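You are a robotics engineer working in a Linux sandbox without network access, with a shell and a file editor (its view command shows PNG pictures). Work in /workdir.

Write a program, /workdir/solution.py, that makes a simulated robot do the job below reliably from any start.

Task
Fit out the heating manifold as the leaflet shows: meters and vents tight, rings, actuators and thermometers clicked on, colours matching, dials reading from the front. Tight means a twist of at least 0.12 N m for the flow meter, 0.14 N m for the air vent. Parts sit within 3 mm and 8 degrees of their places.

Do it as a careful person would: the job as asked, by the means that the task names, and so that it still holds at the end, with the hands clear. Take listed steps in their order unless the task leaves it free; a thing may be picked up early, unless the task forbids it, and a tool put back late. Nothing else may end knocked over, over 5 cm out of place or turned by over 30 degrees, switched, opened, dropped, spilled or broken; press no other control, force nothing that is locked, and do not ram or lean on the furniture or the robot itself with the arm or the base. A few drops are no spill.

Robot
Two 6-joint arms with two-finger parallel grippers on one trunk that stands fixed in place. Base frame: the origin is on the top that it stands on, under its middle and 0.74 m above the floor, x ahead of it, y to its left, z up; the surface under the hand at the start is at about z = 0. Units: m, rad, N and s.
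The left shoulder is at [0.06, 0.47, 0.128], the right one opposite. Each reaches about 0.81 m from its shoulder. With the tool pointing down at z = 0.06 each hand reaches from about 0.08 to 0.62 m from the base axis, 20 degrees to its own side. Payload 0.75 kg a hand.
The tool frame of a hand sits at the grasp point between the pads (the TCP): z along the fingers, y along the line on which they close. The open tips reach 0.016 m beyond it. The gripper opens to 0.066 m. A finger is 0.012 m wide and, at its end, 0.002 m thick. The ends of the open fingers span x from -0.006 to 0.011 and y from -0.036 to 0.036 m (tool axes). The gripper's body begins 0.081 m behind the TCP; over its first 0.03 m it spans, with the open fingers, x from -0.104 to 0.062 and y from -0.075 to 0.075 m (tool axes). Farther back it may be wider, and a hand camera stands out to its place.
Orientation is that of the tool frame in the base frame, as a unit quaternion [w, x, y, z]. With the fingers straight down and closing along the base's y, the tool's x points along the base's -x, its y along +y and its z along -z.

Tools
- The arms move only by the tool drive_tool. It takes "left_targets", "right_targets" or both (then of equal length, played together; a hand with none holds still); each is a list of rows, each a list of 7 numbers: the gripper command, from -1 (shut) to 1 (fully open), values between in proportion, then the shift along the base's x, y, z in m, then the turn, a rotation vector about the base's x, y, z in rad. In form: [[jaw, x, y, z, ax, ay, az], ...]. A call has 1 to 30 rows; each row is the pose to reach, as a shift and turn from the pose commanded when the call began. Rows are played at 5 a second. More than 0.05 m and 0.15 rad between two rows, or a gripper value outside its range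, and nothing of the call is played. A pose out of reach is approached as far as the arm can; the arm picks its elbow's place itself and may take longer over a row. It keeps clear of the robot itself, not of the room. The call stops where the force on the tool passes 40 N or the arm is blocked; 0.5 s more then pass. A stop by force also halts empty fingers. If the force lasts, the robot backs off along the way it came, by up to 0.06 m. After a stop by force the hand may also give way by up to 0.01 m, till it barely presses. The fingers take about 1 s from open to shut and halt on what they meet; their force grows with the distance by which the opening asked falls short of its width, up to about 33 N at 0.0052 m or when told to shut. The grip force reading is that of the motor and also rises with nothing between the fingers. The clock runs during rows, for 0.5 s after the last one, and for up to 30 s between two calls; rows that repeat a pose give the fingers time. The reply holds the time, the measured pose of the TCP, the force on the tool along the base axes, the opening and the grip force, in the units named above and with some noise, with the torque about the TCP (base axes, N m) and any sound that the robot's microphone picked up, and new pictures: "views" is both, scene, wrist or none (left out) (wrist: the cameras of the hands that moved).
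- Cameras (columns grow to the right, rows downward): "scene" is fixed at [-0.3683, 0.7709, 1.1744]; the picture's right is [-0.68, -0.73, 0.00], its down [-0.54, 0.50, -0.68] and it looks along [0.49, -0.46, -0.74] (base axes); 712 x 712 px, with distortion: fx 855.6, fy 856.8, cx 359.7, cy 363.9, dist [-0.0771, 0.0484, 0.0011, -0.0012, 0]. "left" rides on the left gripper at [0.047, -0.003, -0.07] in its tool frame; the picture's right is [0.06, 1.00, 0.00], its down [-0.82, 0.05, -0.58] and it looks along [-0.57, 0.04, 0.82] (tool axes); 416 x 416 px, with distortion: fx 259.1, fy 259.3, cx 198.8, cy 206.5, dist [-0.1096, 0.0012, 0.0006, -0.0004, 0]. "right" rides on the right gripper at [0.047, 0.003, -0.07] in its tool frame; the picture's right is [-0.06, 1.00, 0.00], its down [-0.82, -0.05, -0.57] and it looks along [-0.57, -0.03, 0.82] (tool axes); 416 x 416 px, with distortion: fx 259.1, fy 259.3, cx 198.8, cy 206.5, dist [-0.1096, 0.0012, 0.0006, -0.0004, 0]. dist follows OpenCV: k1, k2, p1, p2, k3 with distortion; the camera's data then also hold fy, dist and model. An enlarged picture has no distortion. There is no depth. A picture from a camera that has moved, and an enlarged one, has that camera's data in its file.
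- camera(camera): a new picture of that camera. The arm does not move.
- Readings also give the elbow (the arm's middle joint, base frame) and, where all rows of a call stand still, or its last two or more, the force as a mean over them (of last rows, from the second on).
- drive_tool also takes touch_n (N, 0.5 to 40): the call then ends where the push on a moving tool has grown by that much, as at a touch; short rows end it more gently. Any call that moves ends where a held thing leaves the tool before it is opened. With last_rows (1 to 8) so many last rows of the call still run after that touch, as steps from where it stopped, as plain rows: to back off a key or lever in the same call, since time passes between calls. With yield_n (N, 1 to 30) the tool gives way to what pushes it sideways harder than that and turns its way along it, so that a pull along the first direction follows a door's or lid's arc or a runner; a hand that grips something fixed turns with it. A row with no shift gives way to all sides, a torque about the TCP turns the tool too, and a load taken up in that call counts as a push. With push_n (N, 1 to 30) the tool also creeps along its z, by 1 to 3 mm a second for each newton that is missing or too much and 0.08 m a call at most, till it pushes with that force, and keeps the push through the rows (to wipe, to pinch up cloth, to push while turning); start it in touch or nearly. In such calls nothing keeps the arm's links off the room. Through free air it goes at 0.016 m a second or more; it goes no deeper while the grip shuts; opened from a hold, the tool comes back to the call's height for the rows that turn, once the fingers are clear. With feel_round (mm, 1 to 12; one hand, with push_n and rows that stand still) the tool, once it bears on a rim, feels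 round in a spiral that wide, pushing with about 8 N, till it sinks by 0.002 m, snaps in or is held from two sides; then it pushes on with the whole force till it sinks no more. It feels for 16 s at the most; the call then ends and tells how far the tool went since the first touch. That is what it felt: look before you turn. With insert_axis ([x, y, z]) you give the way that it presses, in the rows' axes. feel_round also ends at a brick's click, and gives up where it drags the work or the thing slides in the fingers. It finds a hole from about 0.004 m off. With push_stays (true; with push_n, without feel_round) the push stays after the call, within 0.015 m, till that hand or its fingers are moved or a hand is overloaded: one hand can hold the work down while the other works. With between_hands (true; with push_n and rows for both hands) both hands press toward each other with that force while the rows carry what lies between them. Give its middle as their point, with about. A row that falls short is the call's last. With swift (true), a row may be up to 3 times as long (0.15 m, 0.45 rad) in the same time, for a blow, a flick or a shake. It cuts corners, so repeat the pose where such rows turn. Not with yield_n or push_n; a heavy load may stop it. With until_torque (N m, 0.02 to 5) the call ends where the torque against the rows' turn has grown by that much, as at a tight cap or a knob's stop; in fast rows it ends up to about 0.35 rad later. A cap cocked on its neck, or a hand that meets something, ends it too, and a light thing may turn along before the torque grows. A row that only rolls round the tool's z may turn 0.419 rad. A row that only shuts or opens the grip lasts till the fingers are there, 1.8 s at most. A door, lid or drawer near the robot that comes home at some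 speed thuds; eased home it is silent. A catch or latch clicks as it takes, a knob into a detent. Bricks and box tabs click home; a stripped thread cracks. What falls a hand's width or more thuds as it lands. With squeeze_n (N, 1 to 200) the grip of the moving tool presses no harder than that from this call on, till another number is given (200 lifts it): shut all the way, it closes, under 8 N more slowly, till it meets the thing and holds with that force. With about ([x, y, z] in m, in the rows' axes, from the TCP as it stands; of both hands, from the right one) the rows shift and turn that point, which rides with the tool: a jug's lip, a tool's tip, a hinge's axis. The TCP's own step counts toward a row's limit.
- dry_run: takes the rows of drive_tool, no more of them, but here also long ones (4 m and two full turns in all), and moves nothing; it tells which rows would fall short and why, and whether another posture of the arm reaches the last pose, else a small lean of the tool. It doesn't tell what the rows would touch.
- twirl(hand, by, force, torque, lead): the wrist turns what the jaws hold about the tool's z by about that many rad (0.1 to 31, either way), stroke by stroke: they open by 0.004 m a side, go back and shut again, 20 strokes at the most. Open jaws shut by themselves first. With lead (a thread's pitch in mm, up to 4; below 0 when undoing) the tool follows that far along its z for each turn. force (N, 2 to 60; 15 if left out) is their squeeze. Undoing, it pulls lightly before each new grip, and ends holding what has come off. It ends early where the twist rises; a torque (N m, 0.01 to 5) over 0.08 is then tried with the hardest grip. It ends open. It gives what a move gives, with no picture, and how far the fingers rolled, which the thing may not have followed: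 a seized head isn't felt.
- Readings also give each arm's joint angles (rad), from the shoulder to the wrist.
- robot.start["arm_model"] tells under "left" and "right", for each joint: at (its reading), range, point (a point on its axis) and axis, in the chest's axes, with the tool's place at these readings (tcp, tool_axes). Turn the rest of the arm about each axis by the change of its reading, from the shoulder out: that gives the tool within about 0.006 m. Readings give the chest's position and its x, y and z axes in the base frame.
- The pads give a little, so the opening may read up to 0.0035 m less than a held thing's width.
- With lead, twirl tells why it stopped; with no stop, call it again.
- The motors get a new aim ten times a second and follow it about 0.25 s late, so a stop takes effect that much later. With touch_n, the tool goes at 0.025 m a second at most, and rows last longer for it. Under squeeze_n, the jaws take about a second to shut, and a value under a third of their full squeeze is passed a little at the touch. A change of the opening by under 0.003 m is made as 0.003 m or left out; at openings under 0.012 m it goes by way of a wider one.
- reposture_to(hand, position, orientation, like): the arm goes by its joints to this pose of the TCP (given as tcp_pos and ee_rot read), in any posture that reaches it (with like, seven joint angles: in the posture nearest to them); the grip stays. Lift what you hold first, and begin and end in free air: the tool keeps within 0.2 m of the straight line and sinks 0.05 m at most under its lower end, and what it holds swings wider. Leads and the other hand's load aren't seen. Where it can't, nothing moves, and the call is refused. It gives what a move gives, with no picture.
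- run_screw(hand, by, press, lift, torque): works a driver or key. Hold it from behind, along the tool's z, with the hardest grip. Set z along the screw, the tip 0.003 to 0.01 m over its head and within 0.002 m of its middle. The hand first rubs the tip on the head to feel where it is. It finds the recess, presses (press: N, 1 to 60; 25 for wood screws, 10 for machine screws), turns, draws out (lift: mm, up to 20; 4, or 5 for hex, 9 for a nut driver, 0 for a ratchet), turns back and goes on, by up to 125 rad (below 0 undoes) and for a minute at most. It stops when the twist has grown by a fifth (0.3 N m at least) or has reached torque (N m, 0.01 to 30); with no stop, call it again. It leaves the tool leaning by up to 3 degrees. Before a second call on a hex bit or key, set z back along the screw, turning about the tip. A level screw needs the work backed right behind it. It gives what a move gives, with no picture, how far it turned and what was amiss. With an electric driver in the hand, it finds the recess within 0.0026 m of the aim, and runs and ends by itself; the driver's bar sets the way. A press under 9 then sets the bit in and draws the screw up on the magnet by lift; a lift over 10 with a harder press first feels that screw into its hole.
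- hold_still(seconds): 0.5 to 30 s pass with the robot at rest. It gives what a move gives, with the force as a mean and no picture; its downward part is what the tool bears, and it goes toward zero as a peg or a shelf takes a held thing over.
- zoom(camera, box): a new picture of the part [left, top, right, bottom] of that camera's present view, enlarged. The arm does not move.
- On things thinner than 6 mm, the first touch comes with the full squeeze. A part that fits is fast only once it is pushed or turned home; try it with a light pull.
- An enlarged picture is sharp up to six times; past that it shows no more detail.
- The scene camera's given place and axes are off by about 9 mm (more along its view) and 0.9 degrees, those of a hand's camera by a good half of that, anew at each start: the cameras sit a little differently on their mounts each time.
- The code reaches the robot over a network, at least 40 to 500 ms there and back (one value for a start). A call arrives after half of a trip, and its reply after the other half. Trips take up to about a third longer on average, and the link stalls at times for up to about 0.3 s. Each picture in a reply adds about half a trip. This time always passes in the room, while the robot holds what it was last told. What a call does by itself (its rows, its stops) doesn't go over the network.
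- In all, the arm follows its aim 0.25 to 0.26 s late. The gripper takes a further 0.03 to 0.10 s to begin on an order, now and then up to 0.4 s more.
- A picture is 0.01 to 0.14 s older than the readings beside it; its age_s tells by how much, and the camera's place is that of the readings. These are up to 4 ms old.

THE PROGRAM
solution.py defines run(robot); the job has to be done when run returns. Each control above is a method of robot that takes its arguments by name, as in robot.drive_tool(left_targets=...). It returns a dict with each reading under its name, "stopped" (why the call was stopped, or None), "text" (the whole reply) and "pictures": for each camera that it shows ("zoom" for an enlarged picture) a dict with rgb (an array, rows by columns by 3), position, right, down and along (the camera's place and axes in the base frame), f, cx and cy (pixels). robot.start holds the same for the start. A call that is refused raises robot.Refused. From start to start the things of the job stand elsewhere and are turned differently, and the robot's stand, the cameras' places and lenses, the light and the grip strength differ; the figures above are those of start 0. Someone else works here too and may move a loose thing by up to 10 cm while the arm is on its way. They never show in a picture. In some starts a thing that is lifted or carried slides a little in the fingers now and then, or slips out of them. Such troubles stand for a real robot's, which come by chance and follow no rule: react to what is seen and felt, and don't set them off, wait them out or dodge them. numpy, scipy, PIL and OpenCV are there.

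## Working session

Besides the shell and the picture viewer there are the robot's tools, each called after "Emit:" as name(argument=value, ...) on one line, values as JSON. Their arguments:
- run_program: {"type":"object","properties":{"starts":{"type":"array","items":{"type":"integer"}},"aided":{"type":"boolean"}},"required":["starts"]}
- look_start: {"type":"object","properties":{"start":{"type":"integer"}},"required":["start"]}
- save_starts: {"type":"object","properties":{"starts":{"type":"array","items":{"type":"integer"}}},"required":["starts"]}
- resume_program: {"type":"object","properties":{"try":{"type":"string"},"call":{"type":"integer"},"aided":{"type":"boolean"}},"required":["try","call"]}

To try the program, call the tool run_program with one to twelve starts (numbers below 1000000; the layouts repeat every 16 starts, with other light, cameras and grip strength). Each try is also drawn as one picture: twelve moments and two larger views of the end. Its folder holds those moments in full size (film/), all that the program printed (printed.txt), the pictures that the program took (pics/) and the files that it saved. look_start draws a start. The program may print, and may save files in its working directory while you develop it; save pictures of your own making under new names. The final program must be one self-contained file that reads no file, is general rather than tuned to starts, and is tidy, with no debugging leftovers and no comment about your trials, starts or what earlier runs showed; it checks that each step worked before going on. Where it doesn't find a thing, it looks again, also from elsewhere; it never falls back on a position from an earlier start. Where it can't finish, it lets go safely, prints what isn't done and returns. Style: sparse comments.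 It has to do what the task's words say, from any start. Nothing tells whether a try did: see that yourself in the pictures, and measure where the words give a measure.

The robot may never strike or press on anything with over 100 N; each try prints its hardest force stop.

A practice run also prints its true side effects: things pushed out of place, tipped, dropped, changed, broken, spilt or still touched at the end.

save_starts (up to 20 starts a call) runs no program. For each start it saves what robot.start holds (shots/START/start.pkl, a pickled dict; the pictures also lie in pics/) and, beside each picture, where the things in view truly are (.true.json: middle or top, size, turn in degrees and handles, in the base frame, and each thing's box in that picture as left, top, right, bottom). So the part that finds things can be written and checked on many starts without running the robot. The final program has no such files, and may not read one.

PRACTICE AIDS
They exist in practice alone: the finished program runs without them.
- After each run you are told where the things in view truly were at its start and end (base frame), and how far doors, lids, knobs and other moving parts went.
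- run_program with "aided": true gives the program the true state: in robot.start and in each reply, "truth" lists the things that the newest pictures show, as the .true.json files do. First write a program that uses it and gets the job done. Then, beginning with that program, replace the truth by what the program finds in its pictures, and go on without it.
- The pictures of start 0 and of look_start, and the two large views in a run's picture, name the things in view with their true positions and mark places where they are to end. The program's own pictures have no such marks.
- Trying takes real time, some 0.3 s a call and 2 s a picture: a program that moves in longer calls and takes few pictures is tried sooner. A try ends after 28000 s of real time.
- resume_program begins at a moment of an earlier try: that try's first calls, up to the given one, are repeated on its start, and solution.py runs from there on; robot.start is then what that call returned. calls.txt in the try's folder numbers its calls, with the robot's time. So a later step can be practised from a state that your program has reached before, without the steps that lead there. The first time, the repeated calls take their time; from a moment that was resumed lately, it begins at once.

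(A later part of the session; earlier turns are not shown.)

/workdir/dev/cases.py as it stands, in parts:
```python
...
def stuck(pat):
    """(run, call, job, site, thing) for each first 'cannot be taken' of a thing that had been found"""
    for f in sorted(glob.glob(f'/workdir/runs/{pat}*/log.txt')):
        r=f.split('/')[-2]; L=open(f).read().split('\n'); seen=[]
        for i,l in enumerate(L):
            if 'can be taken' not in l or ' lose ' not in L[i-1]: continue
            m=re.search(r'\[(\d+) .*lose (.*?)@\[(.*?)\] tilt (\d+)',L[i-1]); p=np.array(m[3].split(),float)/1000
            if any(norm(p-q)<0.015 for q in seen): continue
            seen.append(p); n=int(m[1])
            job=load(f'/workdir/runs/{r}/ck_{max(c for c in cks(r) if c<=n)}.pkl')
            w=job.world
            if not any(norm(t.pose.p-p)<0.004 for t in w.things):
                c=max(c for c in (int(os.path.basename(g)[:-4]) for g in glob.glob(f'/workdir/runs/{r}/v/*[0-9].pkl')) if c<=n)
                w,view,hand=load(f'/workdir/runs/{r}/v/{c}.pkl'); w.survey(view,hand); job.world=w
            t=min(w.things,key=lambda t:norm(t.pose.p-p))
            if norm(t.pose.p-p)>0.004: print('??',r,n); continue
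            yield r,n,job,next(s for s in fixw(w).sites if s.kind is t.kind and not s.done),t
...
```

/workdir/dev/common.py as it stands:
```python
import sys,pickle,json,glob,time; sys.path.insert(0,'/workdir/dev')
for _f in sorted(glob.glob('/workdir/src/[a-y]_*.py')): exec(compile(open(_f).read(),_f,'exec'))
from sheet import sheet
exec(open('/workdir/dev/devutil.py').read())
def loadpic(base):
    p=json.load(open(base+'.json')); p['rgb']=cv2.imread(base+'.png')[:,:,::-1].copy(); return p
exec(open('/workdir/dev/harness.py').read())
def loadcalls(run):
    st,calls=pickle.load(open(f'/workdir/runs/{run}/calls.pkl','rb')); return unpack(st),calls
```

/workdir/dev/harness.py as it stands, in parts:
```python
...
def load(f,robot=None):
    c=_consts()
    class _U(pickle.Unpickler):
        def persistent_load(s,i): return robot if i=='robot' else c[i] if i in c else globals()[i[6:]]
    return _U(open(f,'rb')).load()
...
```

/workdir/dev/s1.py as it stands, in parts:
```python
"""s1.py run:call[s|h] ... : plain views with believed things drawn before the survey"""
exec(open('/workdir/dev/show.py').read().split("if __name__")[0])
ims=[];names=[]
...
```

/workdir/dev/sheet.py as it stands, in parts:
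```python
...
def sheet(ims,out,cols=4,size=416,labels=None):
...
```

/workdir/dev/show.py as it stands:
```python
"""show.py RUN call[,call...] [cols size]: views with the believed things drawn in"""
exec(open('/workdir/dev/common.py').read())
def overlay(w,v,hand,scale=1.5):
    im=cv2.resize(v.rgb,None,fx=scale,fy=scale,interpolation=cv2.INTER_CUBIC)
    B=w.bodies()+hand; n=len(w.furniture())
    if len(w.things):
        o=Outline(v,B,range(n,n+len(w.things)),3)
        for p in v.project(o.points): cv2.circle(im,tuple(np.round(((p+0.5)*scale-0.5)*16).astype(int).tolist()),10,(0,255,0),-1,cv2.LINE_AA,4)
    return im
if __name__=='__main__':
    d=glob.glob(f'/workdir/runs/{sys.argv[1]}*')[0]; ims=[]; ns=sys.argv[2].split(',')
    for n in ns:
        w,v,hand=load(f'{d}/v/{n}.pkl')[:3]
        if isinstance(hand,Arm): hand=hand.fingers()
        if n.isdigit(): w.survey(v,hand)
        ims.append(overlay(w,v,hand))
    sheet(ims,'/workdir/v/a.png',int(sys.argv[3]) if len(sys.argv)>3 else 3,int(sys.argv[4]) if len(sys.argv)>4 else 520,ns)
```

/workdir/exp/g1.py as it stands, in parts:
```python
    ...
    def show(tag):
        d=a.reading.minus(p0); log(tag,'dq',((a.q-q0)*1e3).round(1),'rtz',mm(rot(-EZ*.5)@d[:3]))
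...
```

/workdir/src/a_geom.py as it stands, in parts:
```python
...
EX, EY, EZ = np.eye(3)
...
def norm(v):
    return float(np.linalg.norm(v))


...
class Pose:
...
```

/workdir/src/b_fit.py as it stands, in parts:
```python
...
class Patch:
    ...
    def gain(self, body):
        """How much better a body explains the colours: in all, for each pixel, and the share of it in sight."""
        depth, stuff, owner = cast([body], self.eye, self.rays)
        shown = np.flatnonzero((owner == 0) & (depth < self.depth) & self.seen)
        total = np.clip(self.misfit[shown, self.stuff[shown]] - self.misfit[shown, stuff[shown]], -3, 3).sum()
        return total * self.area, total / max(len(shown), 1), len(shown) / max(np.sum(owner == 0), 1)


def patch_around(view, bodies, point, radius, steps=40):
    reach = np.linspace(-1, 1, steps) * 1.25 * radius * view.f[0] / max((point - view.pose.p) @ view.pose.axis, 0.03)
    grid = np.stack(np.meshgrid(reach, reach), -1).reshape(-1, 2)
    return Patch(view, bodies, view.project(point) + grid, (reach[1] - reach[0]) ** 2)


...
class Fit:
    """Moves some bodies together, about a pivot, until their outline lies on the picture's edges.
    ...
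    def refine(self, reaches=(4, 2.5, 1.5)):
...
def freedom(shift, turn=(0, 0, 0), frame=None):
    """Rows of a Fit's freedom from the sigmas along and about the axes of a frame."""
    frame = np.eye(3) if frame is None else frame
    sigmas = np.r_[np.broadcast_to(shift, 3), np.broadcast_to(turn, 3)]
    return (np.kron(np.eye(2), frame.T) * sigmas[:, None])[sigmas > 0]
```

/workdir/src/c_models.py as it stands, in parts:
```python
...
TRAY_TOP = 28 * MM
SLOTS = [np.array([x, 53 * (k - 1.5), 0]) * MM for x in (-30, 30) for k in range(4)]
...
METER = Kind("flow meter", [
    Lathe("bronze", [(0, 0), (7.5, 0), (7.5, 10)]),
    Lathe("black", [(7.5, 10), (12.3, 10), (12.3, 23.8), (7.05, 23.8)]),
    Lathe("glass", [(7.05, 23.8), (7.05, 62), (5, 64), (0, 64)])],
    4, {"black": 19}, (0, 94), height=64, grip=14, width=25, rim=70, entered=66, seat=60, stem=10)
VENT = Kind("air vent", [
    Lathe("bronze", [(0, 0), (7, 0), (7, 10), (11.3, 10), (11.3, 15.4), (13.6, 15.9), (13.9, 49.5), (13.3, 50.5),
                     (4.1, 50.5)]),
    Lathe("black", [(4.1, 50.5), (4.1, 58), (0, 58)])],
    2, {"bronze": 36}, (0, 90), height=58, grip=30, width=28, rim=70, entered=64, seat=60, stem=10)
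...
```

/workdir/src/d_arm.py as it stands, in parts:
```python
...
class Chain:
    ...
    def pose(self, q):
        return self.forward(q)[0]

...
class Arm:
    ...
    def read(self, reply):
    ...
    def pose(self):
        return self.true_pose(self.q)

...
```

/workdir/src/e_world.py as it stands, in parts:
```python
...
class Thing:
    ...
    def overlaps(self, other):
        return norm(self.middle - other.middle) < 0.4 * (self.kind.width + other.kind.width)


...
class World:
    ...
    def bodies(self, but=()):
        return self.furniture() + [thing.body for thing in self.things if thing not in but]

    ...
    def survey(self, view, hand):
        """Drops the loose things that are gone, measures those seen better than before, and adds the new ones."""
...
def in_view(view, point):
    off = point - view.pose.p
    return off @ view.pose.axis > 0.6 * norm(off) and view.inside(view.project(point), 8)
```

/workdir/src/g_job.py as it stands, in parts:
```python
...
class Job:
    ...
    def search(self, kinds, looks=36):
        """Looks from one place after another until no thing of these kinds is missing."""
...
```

Emit:
run_program(starts=[1009,1025,1041,1057,1073,1089,1105,1121,1014,1022], aided=true)

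```text
start 1009: the program ran to its end; ended at 308 s after 139 calls; force stops 0; side effects: none; picture: runs/036_start1009/film.png
truly, at the start (base frame, m): lock collar middle [0.201, 0.228, 0.006], turned -72.0 degrees; lock collar middle [0.142, -0.04, 0.006], turned 150.0 degrees; lock collar middle [0.181, 0.465, 0.006], turned 98.0 degrees; lock collar middle [0.159, 0.372, 0.006], turned 152.0 degrees; flow meter middle [0.402, 0.392, 0.05], turned -91.0 degrees; valve adapter ring middle [0.166, -0.173, 0.006], turned -106.0 degrees; yellow actuator middle [0.127, -0.296, 0.026], turned -128.0 degrees; flow meter middle [0.401, 0.339, 0.05], turned -91.0 degrees; valve adapter ring middle [0.222, -0.308, 0.006], turned -74.0 degrees; green actuator middle [0.38, -0.289, 0.021], turned -179.0 degrees; flow meter middle [0.4, 0.286, 0.05], turned -91.0 degrees; valve adapter ring middle [0.31, -0.269, 0.006], turned -71.0 degrees; orange actuator middle [0.226, -0.427, 0.026], turned -98.0 degrees; flow meter middle [0.399, 0.233, 0.05], turned -91.0 degrees; valve adapter ring middle [0.309, -0.328, 0.006], turned -75.0 degrees; purple actuator middle [0.335, -0.406, 0.026], turned -87.0 degrees
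truly, at the end (base frame, m): lock collar middle [0.201, 0.228, 0.006], turned -72.0 degrees; lock collar middle [0.142, -0.04, 0.006], turned 150.0 degrees; lock collar middle [0.181, 0.465, 0.006], turned 98.0 degrees; lock collar middle [0.159, 0.372, 0.006], turned 152.0 degrees; flow meter middle [0.402, 0.392, 0.05], turned -91.0 degrees; valve adapter ring middle [0.166, -0.173, 0.006], turned -106.0 degrees; yellow actuator middle [0.127, -0.296, 0.026], turned -128.0 degrees; flow meter middle [0.401, 0.339, 0.05], turned -91.0 degrees; flow meter middle [0.4, 0.286, 0.05], turned -91.0 degrees; valve adapter ring middle [0.31, -0.269, 0.006], turned -71.0 degrees; orange actuator middle [0.226, -0.427, 0.026], turned -98.0 degrees; flow meter middle [0.399, 0.233, 0.05], turned -91.0 degrees; purple actuator middle [0.335, -0.406, 0.026], turned -87.0 degrees; air vent middle [0.342, 0.393, 0.047], turned -91.0 degrees; red thermometer middle [0.34, 0.287, 0.024], turned -91.0 degrees; air vent middle [0.341, 0.34, 0.047], turned -91.0 degrees
Traceback (most recent call last):
  File "solution.py", line 2268, in devrun
    JOB[0]=load(ck,REC) if ck else Job(REC); main(JOB[0])
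                                             ~~~~^^^^^^^^
  File "solution.py", line 2285, in foot
    job.attempt(job.fetch,site)
    ~~~~~~~~~~~^^^^^^^^^^^^^^^^
  File "solution.py", line 2194, in g
    if before: before(*a,**k)
               ~~~~~~^^^^^^^^
  File "solution.py", line 2217, in step
    if f.__name__ in('fetch','deliver','fasten'): dump(job,f'ck_{REC.n}.pkl'); log('--',f.__name__)
                                                  ~~~~^^^^^^^^^^^^^^^^^^^^^^^
  File "solution.py", line 2170, in dump
    with open(f,'wb') as h: _P(h).dump(o)
                            ~~~~~~~~~~^^^
AttributeError: Can't get local object 'foot.<locals>.<lambda>'
calls 139 pics 70 sim 308s real 323s cpu 52s mishaps 0

start 1025: the program ran to its end; ended at 372 s after 166 calls; force stops 0; side effects: none; picture: runs/036_start1025/film.png
truly, at the start (base frame, m): lock collar middle [0.201, 0.228, 0.006], turned -72.0 degrees; lock collar middle [0.142, -0.04, 0.006], turned 150.0 degrees; lock collar middle [0.181, 0.465, 0.006], turned 98.0 degrees; flow meter middle [0.402, 0.392, 0.05], turned -91.0 degrees; valve adapter ring middle [0.166, -0.173, 0.006], turned -106.0 degrees; yellow actuator middle [0.127, -0.296, 0.026], turned -128.0 degrees; flow meter middle [0.401, 0.339, 0.05], turned -91.0 degrees; valve adapter ring middle [0.222, -0.308, 0.006], turned -74.0 degrees; green actuator middle [0.38, -0.289, 0.021], turned -179.0 degrees; flow meter middle [0.4, 0.286, 0.05], turned -91.0 degrees; valve adapter ring middle [0.31, -0.269, 0.006], turned -71.0 degrees; orange actuator middle [0.226, -0.427, 0.026], turned -98.0 degrees; flow meter middle [0.399, 0.233, 0.05], turned -91.0 degrees; valve adapter ring middle [0.309, -0.328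, 0.006], turned -75.0 degrees; purple actuator middle [0.335, -0.406, 0.026], turned -87.0 degrees; air vent middle [0.342, 0.393, 0.047], turned -91.0 degrees
truly, at the end (base frame, m): lock collar middle [0.201, 0.228, 0.006], turned -72.0 degrees; lock collar middle [0.142, -0.04, 0.006], turned 150.0 degrees; lock collar middle [0.181, 0.465, 0.006], turned 98.0 degrees; flow meter middle [0.402, 0.392, 0.05], turned -91.0 degrees; valve adapter ring middle [0.166, -0.173, 0.006], turned -106.0 degrees; yellow actuator middle [0.127, -0.296, 0.026], turned -128.0 degrees; flow meter middle [0.401, 0.339, 0.05], turned -91.0 degrees; valve adapter ring middle [0.222, -0.308, 0.006], turned -74.0 degrees; green actuator middle [0.38, -0.289, 0.021], turned -179.0 degrees; flow meter middle [0.4, 0.286, 0.05], turned -91.0 degrees; valve adapter ring middle [0.31, -0.269, 0.006], turned -71.0 degrees; orange actuator middle [0.226, -0.427, 0.026], turned -98.0 degrees; flow meter middle [0.399, 0.233, 0.05], turned -91.0 degrees; valve adapter ring middle [0.309, -0.328, 0.006], turned -75.0 degrees; purple actuator middle [0.335, -0.406, 0.026], turned -87.0 degrees; air vent middle [0.342, 0.393, 0.047], turned -91.0 degrees
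Traceback (most recent call last):
  File "solution.py", line 2268, in devrun
    JOB[0]=load(ck,REC) if ck else Job(REC); main(JOB[0])
                                             ~~~~^^^^^^^^
  File "solution.py", line 2285, in foot
    job.attempt(job.fetch,site)
    ~~~~~~~~~~~^^^^^^^^^^^^^^^^
  File "solution.py", line 2194, in g
    if before: before(*a,**k)
               ~~~~~~^^^^^^^^
  File "solution.py", line 2217, in step
    if f.__name__ in('fetch','deliver','fasten'): dump(job,f'ck_{REC.n}.pkl'); log('--',f.__name__)
                                                  ~~~~^^^^^^^^^^^^^^^^^^^^^^^
  File "solution.py", line 2170, in dump
    with open(f,'wb') as h: _P(h).dump(o)
                            ~~~~~~~~~~^^^
AttributeError: Can't get local object 'foot.<locals>.<lambda>'
calls 166 pics 88 sim 372s real 402s cpu 84s mishaps 0

start 1041: the program ran to its end; ended at 119 s after 57 calls; force stops 0; side effects: none; picture: runs/036_start1041/film.png
truly, at the start (base frame, m): lock collar middle [0.201, 0.228, 0.006], turned -72.0 degrees; lock collar middle [0.142, -0.04, 0.006], turned 150.0 degrees; lock collar middle [0.181, 0.465, 0.006], turned 98.0 degrees; lock collar middle [0.159, 0.371, 0.006], turned 152.0 degrees; flow meter middle [0.403, 0.392, 0.05], turned -91.0 degrees; flow meter middle [0.402, 0.339, 0.05], turned -91.0 degrees; valve adapter ring middle [0.222, -0.308, 0.006], turned -74.0 degrees; green actuator middle [0.38, -0.289, 0.021], turned -179.0 degrees; flow meter middle [0.401, 0.286, 0.05], turned -91.0 degrees; valve adapter ring middle [0.31, -0.27, 0.006], turned -71.0 degrees; orange actuator middle [0.226, -0.427, 0.026], turned -98.0 degrees; flow meter middle [0.4, 0.233, 0.05], turned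 -91.0 degrees; valve adapter ring middle [0.309, -0.329, 0.006], turned -75.0 degrees; purple actuator middle [0.334, -0.406, 0.026], turned -87.0 degrees; air vent middle [0.343, 0.393, 0.047], turned -91.0 degrees; red thermometer middle [0.341, 0.287, 0.024], turned -91.0 degrees
truly, at the end (base frame, m): lock collar middle [0.201, 0.228, 0.006], turned -72.0 degrees; lock collar middle [0.142, -0.04, 0.006], turned 150.0 degrees; lock collar middle [0.181, 0.465, 0.006], turned 98.0 degrees; lock collar middle [0.159, 0.371, 0.006], turned 152.0 degrees; flow meter middle [0.403, 0.392, 0.05], turned -91.0 degrees; valve adapter ring middle [0.166, -0.173, 0.006], turned -106.0 degrees; flow meter middle [0.402, 0.339, 0.05], turned -91.0 degrees; valve adapter ring middle [0.222, -0.308, 0.006], turned -74.0 degrees; green actuator middle [0.38, -0.289, 0.021], turned -179.0 degrees; flow meter middle [0.401, 0.286, 0.05], turned -91.0 degrees; valve adapter ring middle [0.31, -0.27, 0.006], turned -71.0 degrees; flow meter middle [0.4, 0.233, 0.05], turned -91.0 degrees; valve adapter ring middle [0.309, -0.329, 0.006], turned -75.0 degrees; purple actuator middle [0.334, -0.406, 0.026], turned -87.0 degrees; air vent middle [0.343, 0.393, 0.047], turned -91.0 degrees; red thermometer middle [0.341, 0.287, 0.024], turned -91.0 degrees
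Traceback (most recent call last):
  File "solution.py", line 2268, in devrun
    JOB[0]=load(ck,REC) if ck else Job(REC); main(JOB[0])
                                             ~~~~^^^^^^^^
  File "solution.py", line 2285, in foot
    job.attempt(job.fetch,site)
    ~~~~~~~~~~~^^^^^^^^^^^^^^^^
  File "solution.py", line 2194, in g
    if before: before(*a,**k)
               ~~~~~~^^^^^^^^
  File "solution.py", line 2217, in step
    if f.__name__ in('fetch','deliver','fasten'): dump(job,f'ck_{REC.n}.pkl'); log('--',f.__name__)
                                                  ~~~~^^^^^^^^^^^^^^^^^^^^^^^
  File "solution.py", line 2170, in dump
    with open(f,'wb') as h: _P(h).dump(o)
                            ~~~~~~~~~~^^^
AttributeError: Can't get local object 'foot.<locals>.<lambda>'
calls 57 pics 31 sim 118s real 141s cpu 25s mishaps 0

start 1057: the program ran to its end; ended at 148 s after 73 calls; force stops 0; side effects: none; picture: runs/036_start1057/film.png
truly, at the start (base frame, m): lock collar middle [0.201, 0.228, 0.006], turned -72.0 degrees; lock collar middle [0.142, -0.04, 0.006], turned 150.0 degrees; lock collar middle [0.181, 0.465, 0.006], turned 98.0 degrees; lock collar middle [0.159, 0.372, 0.006], turned 152.0 degrees; flow meter middle [0.402, 0.392, 0.05], turned -91.0 degrees; valve adapter ring middle [0.166, -0.173, 0.006], turned -106.0 degrees; yellow actuator middle [0.127, -0.296, 0.026], turned -128.0 degrees; flow meter middle [0.401, 0.339, 0.05], turned -91.0 degrees; valve adapter ring middle [0.222, -0.308, 0.006], turned -74.0 degrees; green actuator middle [0.38, -0.289, 0.021], turned -179.0 degrees; flow meter middle [0.4, 0.286, 0.05], turned -91.0 degrees; valve adapter ring middle [0.31, -0.269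, 0.006], turned -71.0 degrees; orange actuator middle [0.226, -0.427, 0.026], turned -98.0 degrees; flow meter middle [0.399, 0.233, 0.05], turned -91.0 degrees; valve adapter ring middle [0.309, -0.328, 0.006], turned -75.0 degrees; purple actuator middle [0.335, -0.406, 0.026], turned -87.0 degrees
truly, at the end (base frame, m): lock collar middle [0.201, 0.228, 0.006], turned -72.0 degrees; lock collar middle [0.142, -0.04, 0.006], turned 150.0 degrees; lock collar middle [0.181, 0.465, 0.006], turned 98.0 degrees; lock collar middle [0.159, 0.372, 0.006], turned 152.0 degrees; flow meter middle [0.402, 0.392, 0.05], turned -91.0 degrees; valve adapter ring middle [0.166, -0.173, 0.006], turned -106.0 degrees; yellow actuator middle [0.127, -0.296, 0.026], turned -128.0 degrees; flow meter middle [0.401, 0.339, 0.05], turned -91.0 degrees; valve adapter ring middle [0.222, -0.308, 0.006], turned -74.0 degrees; green actuator middle [0.38, -0.289, 0.021], turned -179.0 degrees; orange actuator middle [0.226, -0.427, 0.026], turned -98.0 degrees; valve adapter ring middle [0.309, -0.328, 0.006], turned -75.0 degrees; purple actuator middle [0.335, -0.406, 0.026], turned -87.0 degrees; air vent middle [0.342, 0.393, 0.047], turned -91.0 degrees; red thermometer middle [0.34, 0.287, 0.024], turned -91.0 degrees; air vent middle [0.341, 0.34, 0.047], turned -91.0 degrees
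Traceback (most recent call last):
  File "solution.py", line 2268, in devrun
    JOB[0]=load(ck,REC) if ck else Job(REC); main(JOB[0])
                                             ~~~~^^^^^^^^
  File "solution.py", line 2285, in foot
    job.attempt(job.fetch,site)
    ~~~~~~~~~~~^^^^^^^^^^^^^^^^
  File "solution.py", line 2194, in g
    if before: before(*a,**k)
               ~~~~~~^^^^^^^^
  File "solution.py", line 2217, in step
    if f.__name__ in('fetch','deliver','fasten'): dump(job,f'ck_{REC.n}.pkl'); log('--',f.__name__)
                                                  ~~~~^^^^^^^^^^^^^^^^^^^^^^^
  File "solution.py", line 2170, in dump
    with open(f,'wb') as h: _P(h).dump(o)
                            ~~~~~~~~~~^^^
AttributeError: Can't get local object 'foot.<locals>.<lambda>'
calls 73 pics 42 sim 147s real 204s cpu 34s mishaps 0

start 1073: the program ran to its end; ended at 145 s after 66 calls; force stops 0; side effects: none; picture: runs/036_start1073/film.png
truly, at the start (base frame, m): lock collar middle [0.201, 0.228, 0.006], turned -72.0 degrees; lock collar middle [0.142, -0.04, 0.006], turned 150.0 degrees; lock collar middle [0.181, 0.465, 0.006], turned 98.0 degrees; lock collar middle [0.159, 0.372, 0.006], turned 152.0 degrees; flow meter middle [0.402, 0.392, 0.05], turned -91.0 degrees; valve adapter ring middle [0.166, -0.173, 0.006], turned -106.0 degrees; yellow actuator middle [0.127, -0.296, 0.026], turned -128.0 degrees; flow meter middle [0.401, 0.339, 0.05], turned -91.0 degrees; valve adapter ring middle [0.222, -0.308, 0.006], turned -74.0 degrees; green actuator middle [0.38, -0.289, 0.021], turned -179.0 degrees; flow meter middle [0.4, 0.286, 0.05], turned -91.0 degrees; valve adapter ring middle [0.31, -0.269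, 0.006], turned -71.0 degrees; orange actuator middle [0.226, -0.427, 0.026], turned -98.0 degrees; flow meter middle [0.399, 0.233, 0.05], turned -91.0 degrees; valve adapter ring middle [0.309, -0.328, 0.006], turned -75.0 degrees; purple actuator middle [0.335, -0.406, 0.026], turned -87.0 degrees
truly, at the end (base frame, m): lock collar middle [0.201, 0.228, 0.006], turned -72.0 degrees; lock collar middle [0.142, -0.04, 0.006], turned 150.0 degrees; lock collar middle [0.181, 0.465, 0.006], turned 98.0 degrees; lock collar middle [0.159, 0.372, 0.006], turned 152.0 degrees; flow meter middle [0.402, 0.392, 0.05], turned -91.0 degrees; valve adapter ring middle [0.166, -0.173, 0.006], turned -106.0 degrees; yellow actuator middle [0.127, -0.296, 0.026], turned -128.0 degrees; flow meter middle [0.401, 0.339, 0.05], turned -91.0 degrees; valve adapter ring middle [0.222, -0.308, 0.006], turned -74.0 degrees; green actuator middle [0.38, -0.289, 0.021], turned -179.0 degrees; flow meter middle [0.4, 0.286, 0.05], turned -91.0 degrees; valve adapter ring middle [0.31, -0.269, 0.006], turned -71.0 degrees; orange actuator middle [0.226, -0.427, 0.026], turned -98.0 degrees; flow meter middle [0.399, 0.233, 0.05], turned -91.0 degrees; valve adapter ring middle [0.309, -0.328, 0.006], turned -75.0 degrees; purple actuator middle [0.335, -0.406, 0.026], turned -87.0 degrees
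Traceback (most recent call last):
  File "solution.py", line 2268, in devrun
    JOB[0]=load(ck,REC) if ck else Job(REC); main(JOB[0])
                                             ~~~~^^^^^^^^
  File "solution.py", line 2285, in foot
    job.attempt(job.fetch,site)
    ~~~~~~~~~~~^^^^^^^^^^^^^^^^
  File "solution.py", line 2194, in g
    if before: before(*a,**k)
               ~~~~~~^^^^^^^^
  File "solution.py", line 2217, in step
    if f.__name__ in('fetch','deliver','fasten'): dump(job,f'ck_{REC.n}.pkl'); log('--',f.__name__)
                                                  ~~~~^^^^^^^^^^^^^^^^^^^^^^^
  File "solution.py", line 2170, in dump
    with open(f,'wb') as h: _P(h).dump(o)
                            ~~~~~~~~~~^^^
AttributeError: Can't get local object 'foot.<locals>.<lambda>'
calls 66 pics 37 sim 144s real 182s cpu 32s mishaps 0

start 1089: the program ran to its end; ended at 233 s after 111 calls; force stops 0; side effects: none; picture: runs/036_start1089/film.png
truly, at the start (base frame, m): lock collar middle [0.201, 0.228, 0.006], turned -72.0 degrees; lock collar middle [0.142, -0.04, 0.006], turned 150.0 degrees; lock collar middle [0.181, 0.465, 0.006], turned 98.0 degrees; lock collar middle [0.159, 0.372, 0.006], turned 152.0 degrees; flow meter middle [0.402, 0.392, 0.05], turned -91.0 degrees; flow meter middle [0.401, 0.339, 0.05], turned -91.0 degrees; valve adapter ring middle [0.222, -0.308, 0.006], turned -74.0 degrees; green actuator middle [0.38, -0.289, 0.021], turned -179.0 degrees; flow meter middle [0.4, 0.286, 0.05], turned -91.0 degrees; valve adapter ring middle [0.31, -0.269, 0.006], turned -71.0 degrees; orange actuator middle [0.226, -0.427, 0.026], turned -98.0 degrees; flow meter middle [0.399, 0.233, 0.05], turned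 -91.0 degrees; valve adapter ring middle [0.309, -0.328, 0.006], turned -75.0 degrees; purple actuator middle [0.335, -0.406, 0.026], turned -87.0 degrees; air vent middle [0.342, 0.393, 0.047], turned -91.0 degrees; red thermometer middle [0.34, 0.287, 0.024], turned -91.0 degrees
truly, at the end (base frame, m): lock collar middle [0.201, 0.228, 0.006], turned -72.0 degrees; lock collar middle [0.181, 0.465, 0.006], turned 98.0 degrees; lock collar middle [0.159, 0.372, 0.006], turned 152.0 degrees; flow meter middle [0.402, 0.392, 0.05], turned -91.0 degrees; valve adapter ring middle [0.166, -0.173, 0.006], turned -106.0 degrees; yellow actuator middle [0.127, -0.296, 0.026], turned -128.0 degrees; flow meter middle [0.401, 0.339, 0.05], turned -91.0 degrees; valve adapter ring middle [0.222, -0.308, 0.006], turned -74.0 degrees; green actuator middle [0.38, -0.289, 0.021], turned -179.0 degrees; flow meter middle [0.4, 0.286, 0.05], turned -91.0 degrees; valve adapter ring middle [0.31, -0.269, 0.006], turned -71.0 degrees; orange actuator middle [0.226, -0.427, 0.026], turned -98.0 degrees; flow meter middle [0.399, 0.233, 0.05], turned -91.0 degrees; valve adapter ring middle [0.309, -0.328, 0.006], turned -75.0 degrees; purple actuator middle [0.335, -0.406, 0.026], turned -87.0 degrees; air vent middle [0.342, 0.393, 0.047], turned -91.0 degrees
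Traceback (most recent call last):
  File "solution.py", line 2268, in devrun
    JOB[0]=load(ck,REC) if ck else Job(REC); main(JOB[0])
                                             ~~~~^^^^^^^^
  File "solution.py", line 2285, in foot
    job.attempt(job.fetch,site)
    ~~~~~~~~~~~^^^^^^^^^^^^^^^^
  File "solution.py", line 2194, in g
    if before: before(*a,**k)
               ~~~~~~^^^^^^^^
  File "solution.py", line 2217, in step
    if f.__name__ in('fetch','deliver','fasten'): dump(job,f'ck_{REC.n}.pkl'); log('--',f.__name__)
                                                  ~~~~^^^^^^^^^^^^^^^^^^^^^^^
  File "solution.py", line 2170, in dump
    with open(f,'wb') as h: _P(h).dump(o)
                            ~~~~~~~~~~^^^
AttributeError: Can't get local object 'foot.<locals>.<lambda>'
calls 111 pics 60 sim 232s real 266s cpu 44s mishaps 0

start 1105: the program ran to its end; ended at 109 s after 58 calls; force stops 0; side effects: none; picture: runs/036_start1105/film.png
truly, at the start (base frame, m): lock collar middle [0.201, 0.228, 0.006], turned -72.0 degrees; lock collar middle [0.142, -0.04, 0.006], turned 150.0 degrees; lock collar middle [0.181, 0.465, 0.006], turned 98.0 degrees; lock collar middle [0.159, 0.371, 0.006], turned 152.0 degrees; flow meter middle [0.403, 0.392, 0.05], turned -91.0 degrees; valve adapter ring middle [0.166, -0.173, 0.006], turned -106.0 degrees; yellow actuator middle [0.127, -0.296, 0.026], turned -128.0 degrees; flow meter middle [0.402, 0.339, 0.05], turned -91.0 degrees; valve adapter ring middle [0.222, -0.308, 0.006], turned -74.0 degrees; green actuator middle [0.38, -0.289, 0.021], turned -179.0 degrees; flow meter middle [0.401, 0.286, 0.05], turned -91.0 degrees; valve adapter ring middle [0.31, -0.27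, 0.006], turned -71.0 degrees; orange actuator middle [0.226, -0.427, 0.026], turned -98.0 degrees; flow meter middle [0.4, 0.233, 0.05], turned -91.0 degrees; valve adapter ring middle [0.309, -0.329, 0.006], turned -75.0 degrees; purple actuator middle [0.334, -0.406, 0.026], turned -87.0 degrees
truly, at the end (base frame, m): lock collar middle [0.201, 0.228, 0.006], turned -72.0 degrees; lock collar middle [0.181, 0.465, 0.006], turned 98.0 degrees; lock collar middle [0.159, 0.371, 0.006], turned 152.0 degrees; flow meter middle [0.403, 0.392, 0.05], turned -91.0 degrees; valve adapter ring middle [0.166, -0.173, 0.006], turned -106.0 degrees; yellow actuator middle [0.127, -0.296, 0.026], turned -128.0 degrees; flow meter middle [0.402, 0.339, 0.05], turned -91.0 degrees; valve adapter ring middle [0.222, -0.308, 0.006], turned -74.0 degrees; flow meter middle [0.401, 0.286, 0.05], turned -91.0 degrees; valve adapter ring middle [0.31, -0.27, 0.006], turned -71.0 degrees; orange actuator middle [0.226, -0.427, 0.026], turned -98.0 degrees; flow meter middle [0.4, 0.233, 0.05], turned -91.0 degrees; valve adapter ring middle [0.309, -0.329, 0.006], turned -75.0 degrees; purple actuator middle [0.334, -0.406, 0.026], turned -87.0 degrees; air vent middle [0.343, 0.393, 0.047], turned -91.0 degrees; red thermometer middle [0.341, 0.287, 0.024], turned -91.0 degrees
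Traceback (most recent call last):
  File "solution.py", line 2268, in devrun
    JOB[0]=load(ck,REC) if ck else Job(REC); main(JOB[0])
                                             ~~~~^^^^^^^^
  File "solution.py", line 2285, in foot
    job.attempt(job.fetch,site)
    ~~~~~~~~~~~^^^^^^^^^^^^^^^^
  File "solution.py", line 2194, in g
    if before: before(*a,**k)
               ~~~~~~^^^^^^^^
  File "solution.py", line 2217, in step
    if f.__name__ in('fetch','deliver','fasten'): dump(job,f'ck_{REC.n}.pkl'); log('--',f.__name__)
                                                  ~~~~^^^^^^^^^^^^^^^^^^^^^^^
  File "solution.py", line 2170, in dump
    with open(f,'wb') as h: _P(h).dump(o)
                            ~~~~~~~~~~^^^
AttributeError: Can't get local object 'foot.<locals>.<lambda>'
calls 58 pics 33 sim 109s real 164s cpu 27s mishaps 0

start 1121: the program ran to its end; ended at 170 s after 73 calls; force stops 0; side effects: none; picture: runs/036_start1121/film.png
truly, at the start (base frame, m): lock collar middle [0.201, 0.228, 0.006], turned -72.0 degrees; lock collar middle [0.142, -0.04, 0.006], turned 150.0 degrees; lock collar middle [0.181, 0.465, 0.006], turned 98.0 degrees; lock collar middle [0.159, 0.371, 0.006], turned 152.0 degrees; flow meter middle [0.403, 0.392, 0.05], turned -91.0 degrees; valve adapter ring middle [0.166, -0.173, 0.006], turned -106.0 degrees; yellow actuator middle [0.127, -0.296, 0.026], turned -128.0 degrees; flow meter middle [0.402, 0.339, 0.05], turned -91.0 degrees; valve adapter ring middle [0.222, -0.308, 0.006], turned -74.0 degrees; green actuator middle [0.38, -0.289, 0.021], turned -179.0 degrees; flow meter middle [0.401, 0.286, 0.05], turned -91.0 degrees; valve adapter ring middle [0.31, -0.27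, 0.006], turned -71.0 degrees; orange actuator middle [0.226, -0.427, 0.026], turned -98.0 degrees; flow meter middle [0.4, 0.233, 0.05], turned -91.0 degrees; valve adapter ring middle [0.309, -0.329, 0.006], turned -75.0 degrees; purple actuator middle [0.334, -0.406, 0.026], turned -87.0 degrees
truly, at the end (base frame, m): lock collar middle [0.201, 0.228, 0.006], turned -72.0 degrees; lock collar middle [0.142, -0.04, 0.006], turned 150.0 degrees; lock collar middle [0.181, 0.465, 0.006], turned 98.0 degrees; lock collar middle [0.159, 0.371, 0.006], turned 152.0 degrees; flow meter middle [0.403, 0.392, 0.05], turned -91.0 degrees; valve adapter ring middle [0.166, -0.173, 0.006], turned -106.0 degrees; yellow actuator middle [0.127, -0.296, 0.026], turned -128.0 degrees; flow meter middle [0.402, 0.339, 0.05], turned -91.0 degrees; green actuator middle [0.38, -0.289, 0.021], turned -179.0 degrees; flow meter middle [0.401, 0.286, 0.05], turned -91.0 degrees; valve adapter ring middle [0.31, -0.27, 0.006], turned -71.0 degrees; orange actuator middle [0.226, -0.427, 0.026], turned -98.0 degrees; flow meter middle [0.4, 0.233, 0.05], turned -91.0 degrees; valve adapter ring middle [0.309, -0.329, 0.006], turned -75.0 degrees; purple actuator middle [0.334, -0.406, 0.026], turned -87.0 degrees; air vent middle [0.343, 0.393, 0.047], turned -91.0 degrees
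Traceback (most recent call last):
  File "solution.py", line 2268, in devrun
    JOB[0]=load(ck,REC) if ck else Job(REC); main(JOB[0])
                                             ~~~~^^^^^^^^
  File "solution.py", line 2285, in foot
    job.attempt(job.fetch,site)
    ~~~~~~~~~~~^^^^^^^^^^^^^^^^
  File "solution.py", line 2194, in g
    if before: before(*a,**k)
               ~~~~~~^^^^^^^^
  File "solution.py", line 2217, in step
    if f.__name__ in('fetch','deliver','fasten'): dump(job,f'ck_{REC.n}.pkl'); log('--',f.__name__)
                                                  ~~~~^^^^^^^^^^^^^^^^^^^^^^^
  File "solution.py", line 2170, in dump
    with open(f,'wb') as h: _P(h).dump(o)
                            ~~~~~~~~~~^^^
AttributeError: Can't get local object 'foot.<locals>.<lambda>'
calls 73 pics 37 sim 169s real 211s cpu 34s mishaps 0

start 1014: the program ran to its end; ended at 213 s after 94 calls; force stops 0; side effects: none; picture: runs/036_start1014/film.png
truly, at the start (base frame, m): lock collar middle [0.413, 0.526, 0.006], turned 43.0 degrees; lock collar middle [0.431, 0.633, 0.006], turned 39.0 degrees; lock collar middle [0.12, 0.589, 0.006], turned -148.0 degrees; lock collar middle [0.164, 0.779, 0.006], turned 89.0 degrees; flow meter middle [0.268, 0.643, 0.05], turned -81.0 degrees; valve adapter ring middle [0.118, 0.016, 0.006], turned -108.0 degrees; yellow actuator middle [0.092, -0.162, 0.026], turned -122.0 degrees; flow meter middle [0.276, 0.59, 0.05], turned -81.0 degrees; valve adapter ring middle [0.171, -0.133, 0.006], turned 26.0 degrees; green actuator middle [0.441, -0.009, 0.026], turned -118.0 degrees; flow meter middle [0.283, 0.538, 0.05], turned -81.0 degrees; valve adapter ring middle [0.195, -0.029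, 0.006], turned -93.0 degrees; orange actuator middle [0.199, -0.213, 0.021], turned 81.0 degrees; flow meter middle [0.291, 0.485, 0.05], turned -81.0 degrees; valve adapter ring middle [0.246, -0.085, 0.006], turned -76.0 degrees; purple actuator middle [0.402, -0.107, 0.026], turned -94.0 degrees
truly, at the end (base frame, m): lock collar middle [0.413, 0.526, 0.006], turned 43.0 degrees; lock collar middle [0.431, 0.633, 0.006], turned 39.0 degrees; lock collar middle [0.12, 0.589, 0.006], turned -148.0 degrees; lock collar middle [0.164, 0.779, 0.006], turned 89.0 degrees; flow meter middle [0.268, 0.643, 0.05], turned -81.0 degrees; valve adapter ring middle [0.118, 0.016, 0.006], turned -108.0 degrees; flow meter middle [0.276, 0.59, 0.05], turned -81.0 degrees; green actuator middle [0.441, -0.009, 0.026], turned -118.0 degrees; flow meter middle [0.283, 0.538, 0.05], turned -81.0 degrees; valve adapter ring middle [0.195, -0.029, 0.006], turned -93.0 degrees; orange actuator middle [0.199, -0.213, 0.021], turned 81.0 degrees; flow meter middle [0.291, 0.485, 0.05], turned -81.0 degrees; valve adapter ring middle [0.246, -0.085, 0.006], turned -76.0 degrees; air vent middle [0.208, 0.634, 0.047], turned -81.0 degrees; red thermometer middle [0.224, 0.529, 0.024], turned -81.0 degrees; air vent middle [0.216, 0.581, 0.047], turned -81.0 degrees
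Traceback (most recent call last):
  File "solution.py", line 2268, in devrun
    JOB[0]=load(ck,REC) if ck else Job(REC); main(JOB[0])
                                             ~~~~^^^^^^^^
  File "solution.py", line 2285, in foot
    job.attempt(job.fetch,site)
    ~~~~~~~~~~~^^^^^^^^^^^^^^^^
  File "solution.py", line 2194, in g
    if before: before(*a,**k)
               ~~~~~~^^^^^^^^
  File "solution.py", line 2217, in step
    if f.__name__ in('fetch','deliver','fasten'): dump(job,f'ck_{REC.n}.pkl'); log('--',f.__name__)
                                                  ~~~~^^^^^^^^^^^^^^^^^^^^^^^
  File "solution.py", line 2170, in dump
    with open(f,'wb') as h: _P(h).dump(o)
                            ~~~~~~~~~~^^^
AttributeError: Can't get local object 'foot.<locals>.<lambda>'
calls 94 pics 50 sim 213s real 257s cpu 46s mishaps 0

start 1022: the program ran to its end; ended at 155 s after 65 calls; force stops 0; side effects: none; picture: runs/036_start1022/film.png
truly, at the start (base frame, m): lock collar middle [0.25, 0.434, 0.006], turned 3.0 degrees; lock collar middle [0.136, 0.193, 0.006], turned -180.0 degrees; lock collar middle [0.463, 0.15, 0.006], turned 161.0 degrees; lock collar middle [0.103, 0.343, 0.006], turned -121.0 degrees; flow meter middle [0.489, 0.399, 0.05], turned -95.0 degrees; valve adapter ring middle [0.14, -0.255, 0.006], turned -117.0 degrees; yellow actuator middle [0.161, -0.344, 0.021], turned 145.0 degrees; flow meter middle [0.484, 0.347, 0.05], turned -95.0 degrees; valve adapter ring middle [0.238, -0.328, 0.006], turned -124.0 degrees; green actuator middle [0.382, -0.264, 0.026], turned -76.0 degrees; flow meter middle [0.48, 0.294, 0.05], turned -95.0 degrees; valve adapter ring middle [0.316, -0.288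, 0.006], turned -80.0 degrees; orange actuator middle [0.354, -0.466, 0.021], turned -175.0 degrees; flow meter middle [0.475, 0.241, 0.05], turned -95.0 degrees; valve adapter ring middle [0.241, -0.256, 0.006], turned -74.0 degrees; purple actuator middle [0.422, -0.376, 0.026], turned -112.0 degrees
truly, at the end (base frame, m): lock collar middle [0.136, 0.193, 0.006], turned -180.0 degrees; lock collar middle [0.463, 0.15, 0.006], turned 161.0 degrees; lock collar middle [0.103, 0.343, 0.006], turned -121.0 degrees; flow meter middle [0.489, 0.399, 0.05], turned -95.0 degrees; valve adapter ring middle [0.14, -0.255, 0.006], turned -117.0 degrees; yellow actuator middle [0.161, -0.344, 0.021], turned 145.0 degrees; flow meter middle [0.484, 0.347, 0.05], turned -95.0 degrees; valve adapter ring middle [0.238, -0.328, 0.006], turned -124.0 degrees; green actuator middle [0.382, -0.264, 0.026], turned -76.0 degrees; flow meter middle [0.48, 0.294, 0.05], turned -95.0 degrees; valve adapter ring middle [0.316, -0.288, 0.006], turned -80.0 degrees; orange actuator middle [0.354, -0.466, 0.021], turned -175.0 degrees; flow meter middle [0.475, 0.241, 0.05], turned -95.0 degrees; valve adapter ring middle [0.241, -0.256, 0.006], turned -74.0 degrees; purple actuator middle [0.422, -0.376, 0.026], turned -112.0 degrees; air vent middle [0.429, 0.404, 0.047], turned -95.0 degrees
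Traceback (most recent call last):
  File "solution.py", line 2268, in devrun
    JOB[0]=load(ck,REC) if ck else Job(REC); main(JOB[0])
                                             ~~~~^^^^^^^^
  File "solution.py", line 2285, in foot
    job.attempt(job.fetch,site)
    ~~~~~~~~~~~^^^^^^^^^^^^^^^^
  File "solution.py", line 2194, in g
    if before: before(*a,**k)
               ~~~~~~^^^^^^^^
  File "solution.py", line 2217, in step
    if f.__name__ in('fetch','deliver','fasten'): dump(job,f'ck_{REC.n}.pkl'); log('--',f.__name__)
                                                  ~~~~^^^^^^^^^^^^^^^^^^^^^^^
  File "solution.py", line 2170, in dump
    with open(f,'wb') as h: _P(h).dump(o)
                            ~~~~~~~~~~^^^
AttributeError: Can't get local object 'foot.<locals>.<lambda>'
calls 65 pics 33 sim 154s real 178s cpu 28s mishaps 0
```

```bash
cd /workdir; for s in 1009 1025 1089 1014; do echo == $s; grep -E "found|gone|search|NEAREST|PRINT" runs/036_start$s/log.txt | awk '{n=substr($1,2)+0} n>45 || /search/' | cut -c1-230; done; grep NEAREST runs/036*/log.txt | cut -c1-120; grep -h -m1 "searched" runs/034*/log.txt
```

```text
== 1009
[41 75s] search [('flow meter', 2), ('air vent', 2), ('lock collar', 2), ('yellow actuator', 1), ('orange actuator', 1), ('purple actuator', 1)]
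[46 92s]    found lock collar@[155.1 343.4  -0.7] tilt 0 view 46 range 0.31
[50 106s]    found purple actuator@[ 339.  -434.2    0.1] tilt 0 view 50 range 0.23
[50 106s]    found orange actuator@[ 230.5 -456.     0.2] tilt 0 view 50 range 0.26
[55 121s]    found air vent@[339.5 365.9  18. ] tilt 0 view 55 range 0.23
[55 121s]    found flow meter@[398.9 312.4  18. ] tilt 0 view 55 range 0.22
[55 121s]    found flow meter@[399.3 365.5  18. ] tilt 0 view 55 range 0.21
[59 130s]    found lock collar@[176.3 436.6  -0.7] tilt 0 view 59 range 0.33
[79 178s]    found yellow actuator@[ 130.1 -325.    -0. ] tilt 0 view 79 range 0.24
[139 308s]    found air vent@[338.9 313.6  18. ] tilt 0 view 139 range 0.33
[139 308s] searched, missing []
[139 308s] NEAREST lock collar@[176.6 435.9  -0.8] tilt 0 121.5
[139 308s] cpu {'way': 3, 'refine': 4, 'find_furniture': 8, 'route': 1, 'sight': 4, 'guesses': 18, 'survey': 25, 'lookout': 7, 'attempt': 3, 'read_dial': 0, 'search': 31}
== 1025
[50 108s]    found green actuator@[ 371.3 -275.4   21.1] tilt 90 view 15 range 0.39
[50 108s]    found lock collar@[156.4 -28.9  -0.7] tilt 0 view 15 range 0.40
[50 108s]    found adapter ring@[ 328.3 -257.1   -0.7] tilt 0 view 15 range 0.38
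[50 108s]    found adapter ring@[ 181.1 -162.    -0.7] tilt 0 view 18 range 0.36
[50 108s]    found adapter ring@[ 238.5 -297.7   -0.7] tilt 0 view 21 range 0.39
[50 108s]    found adapter ring@[ 327.  -316.2   -0.7] tilt 0 view 26 range 0.40
[50 108s]    found blue thermometer@[350.7 247.2   7. ] tilt 0 view 33 range 0.37
[50 108s]    found flow meter@[410.9 246.9  18. ] tilt 0 view 33 range 0.36
[50 108s]    found flow meter@[411.6 300.5  18. ] tilt 0 view 33 range 0.38
[50 108s]    found red thermometer@[351.  300.5   7. ] tilt 0 view 36 range 0.41
[50 108s]    found lock collar@[211.5 240.8  -0.7] tilt 0 view 36 range 0.37
[50 108s] search [('flow meter', 2), ('air vent', 2), ('lock collar', 2), ('yellow actuator', 1), ('orange actuator', 1), ('purple actuator', 1)]
[55 137s]    found air vent@[352.  353.5  18. ] tilt 0 view 55 range 0.26
[55 137s]    found flow meter@[412.2 353.1  17.9] tilt 0 view 55 range 0.29
[55 137s]    found lock collar@[167.9 382.8  -0.8] tilt 0 view 55 range 0.25
[55 137s]    found lock collar@[189.2 477.2  -0.7] tilt 0 view 55 range 0.27
[58 146s]    found yellow actuator@[ 143.4 -285.2    0.1] tilt 0 view 58 range 0.25
[58 146s]    found orange actuator@[ 244.9 -415.4    0.2] tilt 0 view 58 range 0.24
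[64 158s]    found purple actuator@[ 352.9 -393.9    0.3] tilt 0 view 64 range 0.24
[68 166s]    found air vent@[351.6 406.7  18. ] tilt 0 view 68 range 0.22
[166 372s] searched, missing [('flow meter', 1)]
[166 372s] NEAREST lock collar@[189.2 477.2  -0.7] tilt 0 121.4
[166 372s] cpu {'way': 3, 'refine': 8, 'find_furniture': 23, 'route': 1, 'sight': 4, 'guesses': 19, 'survey': 27, 'lookout': 8, 'attempt': 4, 'read_dial': 0, 'search': 35}
== 1089
[43 76s] search [('flow meter', 2), ('air vent', 2), ('lock collar', 2), ('yellow actuator', 1), ('orange actuator', 1), ('purple actuator', 1)]
[49 93s]    found air vent@[350.2 349.7  18. ] tilt 0 view 49 range 0.26
[49 93s]    found flow meter@[410.  349.6  17.9] tilt 0 view 49 range 0.30
[49 93s]    found lock collar@[187.2 473.1  -0.7] tilt 0 view 49 range 0.27
[49 93s]    found lock collar@[166.2 378.7  -0.8] tilt 0 view 49 range 0.25
[53 106s]    found purple actuator@[ 353.2 -397.4    0.3] tilt 0 view 53 range 0.23
[53 106s]    found orange actuator@[ 244.5 -419.8    0.3] tilt 0 view 53 range 0.26
[58 118s]    found yellow actuator@[ 143.8 -289.5    0.1] tilt 0 view 58 range 0.29
[111 232s]    found air vent@[350.2 403.2  18.1] tilt 0 view 111 range 0.24
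[111 232s]    found flow meter@[410.1 402.8  17.9] tilt 0 view 111 range 0.27
[111 232s] searched, missing []
[111 232s] NEAREST lock collar@[187.2 473.1  -0.7] tilt 0 121.5
[111 232s] cpu {'way': 2, 'refine': 4, 'find_furniture': 9, 'route': 1, 'sight': 3, 'guesses': 15, 'survey': 19, 'lookout': 5, 'attempt': 2, 'read_dial': 0, 'search': 22}
== 1014
[48 91s]    found adapter ring@[236.7 -67.7  -0.7] tilt 0 view 12 range 0.37
[48 91s]    found adapter ring@[185.5 -11.5  -0.7] tilt 0 view 12 range 0.36
[48 91s]    found adapter ring@[107.8  34.1  -0.7] tilt 0 view 12 range 0.36
[48 91s]    found yellow actuator@[  81.1 -144.9   -0. ] tilt 0 view 15 range 0.34
[48 91s]    found adapter ring@[ 160.9 -115.5   -0.7] tilt 0 view 15 range 0.34
[48 91s]    found orange actuator@[ 192.9 -170.3   21.1] tilt 90 view 18 range 0.35
[48 91s]    found purple actuator@[392.9 -90.2   0. ] tilt 0 view 25 range 0.38
[48 91s]    found green actuator@[431.9   8.8   0. ] tilt 0 view 25 range 0.39
[48 91s]    found blue thermometer@[221.9 495.1   7. ] tilt 0 view 32 range 0.37
[48 91s]    found flow meter@[281.9 504.3  18. ] tilt 0 view 32 range 0.37
[48 91s]    found flow meter@[274.1 557.1  18. ] tilt 0 view 32 range 0.39
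[48 91s]    found red thermometer@[214.1 547.1   7. ] tilt 0 view 34 range 0.41
[48 91s] search [('flow meter', 2), ('air vent', 2), ('lock collar', 4)]
[57 119s]    found air vent@[205.5 600.7  18. ] tilt 0 view 57 range 0.30
[57 119s]    found air vent@[197.7 653.2  18. ] tilt 0 view 57 range 0.33
[57 119s]    found lock collar@[403.1 545.8  -0.8] tilt 0 view 57 range 0.27
[57 119s]    found lock collar@[421.6 652.7  -0.7] tilt 0 view 57 range 0.33
[66 142s]    found flow meter@[266.1 609.8  18. ] tilt 0 view 66 range 0.25
[66 142s]    found lock collar@[109.5 608.7  -0.7] tilt 0 view 66 range 0.26
[66 142s]    found lock collar@[153.8 799.5  -0.7] tilt 0 view 66 range 0.31
[94 213s]    found flow meter@[258.1 662.5  17.9] tilt 0 view 94 range 0.28
[94 213s] searched, missing []
[94 213s] NEAREST lock collar@[109.5 608.7  -0.7] tilt 0 136.0
[94 213s] cpu {'way': 1, 'refine': 5, 'find_furniture': 13, 'route': 1, 'sight': 3, 'guesses': 13, 'survey': 21, 'lookout': 3, 'attempt': 2, 'read_dial': 0, 'search': 16}
runs/036_start1009/log.txt:[139 308s] NEAREST lock collar@[176.6 435.9  -0.8] tilt 0 121.5
runs/036_start1014/log.txt:[94 213s] NEAREST lock collar@[109.5 608.7  -0.7] tilt 0 136.0
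runs/036_start1022/log.txt:[65 154s] NEAREST lock collar@[121.  323.4  -0.7] tilt 0 133.0
runs/036_start1025/log.txt:[166 372s] NEAREST lock collar@[189.2 477.2  -0.7] tilt 0 121.4
runs/036_start1041/log.txt:[57 118s] NEAREST lock collar@[187.6 472.4  -0.8] tilt 0 121.6
runs/036_start1057/log.txt:[73 147s] NEAREST lock collar@[172.6 449.9  -0.7] tilt 0 122.0
runs/036_start1073/log.txt:[66 144s] NEAREST lock collar@[209.8 456.7  -0.7] tilt 0 122.0
runs/036_start1089/log.txt:[111 232s] NEAREST lock collar@[187.2 473.1  -0.7] tilt 0 121.5
runs/036_start1105/log.txt:[58 109s] NEAREST lock collar@[187.5 436.3  -0.8] tilt 0 121.1
runs/036_start1121/log.txt:[73 169s] NEAREST lock collar@[184.5 481.9  -0.7] tilt 0 121.5
[118 266s] searched, missing []
[59 108s] searched, missing []
[74 141s] searched, missing []
[55 114s] searched, missing []
[74 146s] searched, missing []
[70 150s] searched, missing []
[83 184s] searched, missing []
[60 136s] searched, missing []
[75 158s] searched, missing []
[124 253s] searched, missing []
[85 180s] searched, missing []
[123 250s] searched, missing []
```

```bash
cd /workdir; export OMP_NUM_THREADS=1 OPENBLAS_NUM_THREADS=1; cat > dev/k10.py <<'E'
exec(open('/workdir/dev/show.py').read().split("if __name__")[0])
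ims=[];names=[]
for r,slot in (('036_start1025',7),('036_start1009',2),('036_start1089',7)):
    cs=sorted(int(os.path.basename(g)[:-4]) for g in glob.glob(f'/workdir/runs/{r}/v/*[0-9].pkl'))
    for c in cs:
        w,v,hand=load(f'/workdir/runs/{r}/v/{c}.pkl')
        if w.tray is None: continue
        kind=METER if slot>3 else VENT
        t=Thing(kind,w.tray*Pose(SLOTS[slot]+EZ*(TRAY_TOP-kind.stem)))
        if not(in_view(v,t.middle) and norm(t.middle-v.pose.p)<0.42): continue
        w.survey(v,hand)
        others=w.bodies([x for x in w.things if x.overlaps(t)])+hand
        patch=patch_around(v,others,t.middle,kind.radius+0.004); g=patch.gain(t.body)
        fit=Fit(v,[t.body]+others,[0],t.middle,freedom([0.004,0.004,0.0004],[0,0,0]),2.5).search((7,4),500).refine((4,2.5,1.5))
        print(r,c,'dist %.2f'%norm(t.middle-v.pose.p),np.round(g,2),fit.count,round(fit.share,2),any(x.overlaps(t) for x in w.things))
        if len(ims)<8 and c>45: ims.append(overlay(w,v,hand)); names.append(f'{r[-4:]}:{c}')
sheet(ims,'/workdir/v/a.png',4,380,names)
E
python dev/k10.py
```

```text
036_start1025 55 dist 0.30 [0. 0. 0.] 0 0.0 False
036_start1025 68 dist 0.20 [2886.92    2.53    1.  ] 26 0.33 False
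036_start1025 87 dist 0.22 [266.82   2.64   0.08] 19 1.0 False
036_start1025 129 dist 0.25 [3500.47    2.59    0.86] 23 0.22 False
036_start1025 134 dist 0.27 [72.19  1.08  0.06] 13 1.0 False
036_start1009 29 dist 0.42 [0. 0. 0.] 0 0.0 False
036_start1009 46 dist 0.30 [0. 0. 0.] 0 0.0 False
036_start1009 55 dist 0.23 [650.32   0.41   1.  ] 30 0.27 False
036_start1009 102 dist 0.30 [155.74   1.99   0.06] 11 0.92 False
036_start1009 122 dist 0.28 [0. 0. 0.] 0 0.0 False
036_start1009 139 dist 0.33 [1025.25    1.15    0.97] 71 0.93 True
036_start1089 49 dist 0.30 [0. 0. 0.] 0 0.0 False
036_start1089 69 dist 0.29 [1112.21    2.48    0.48] 45 0.96 False
036_start1089 111 dist 0.27 [2364.23    2.48    0.98] 70 0.83 True
```

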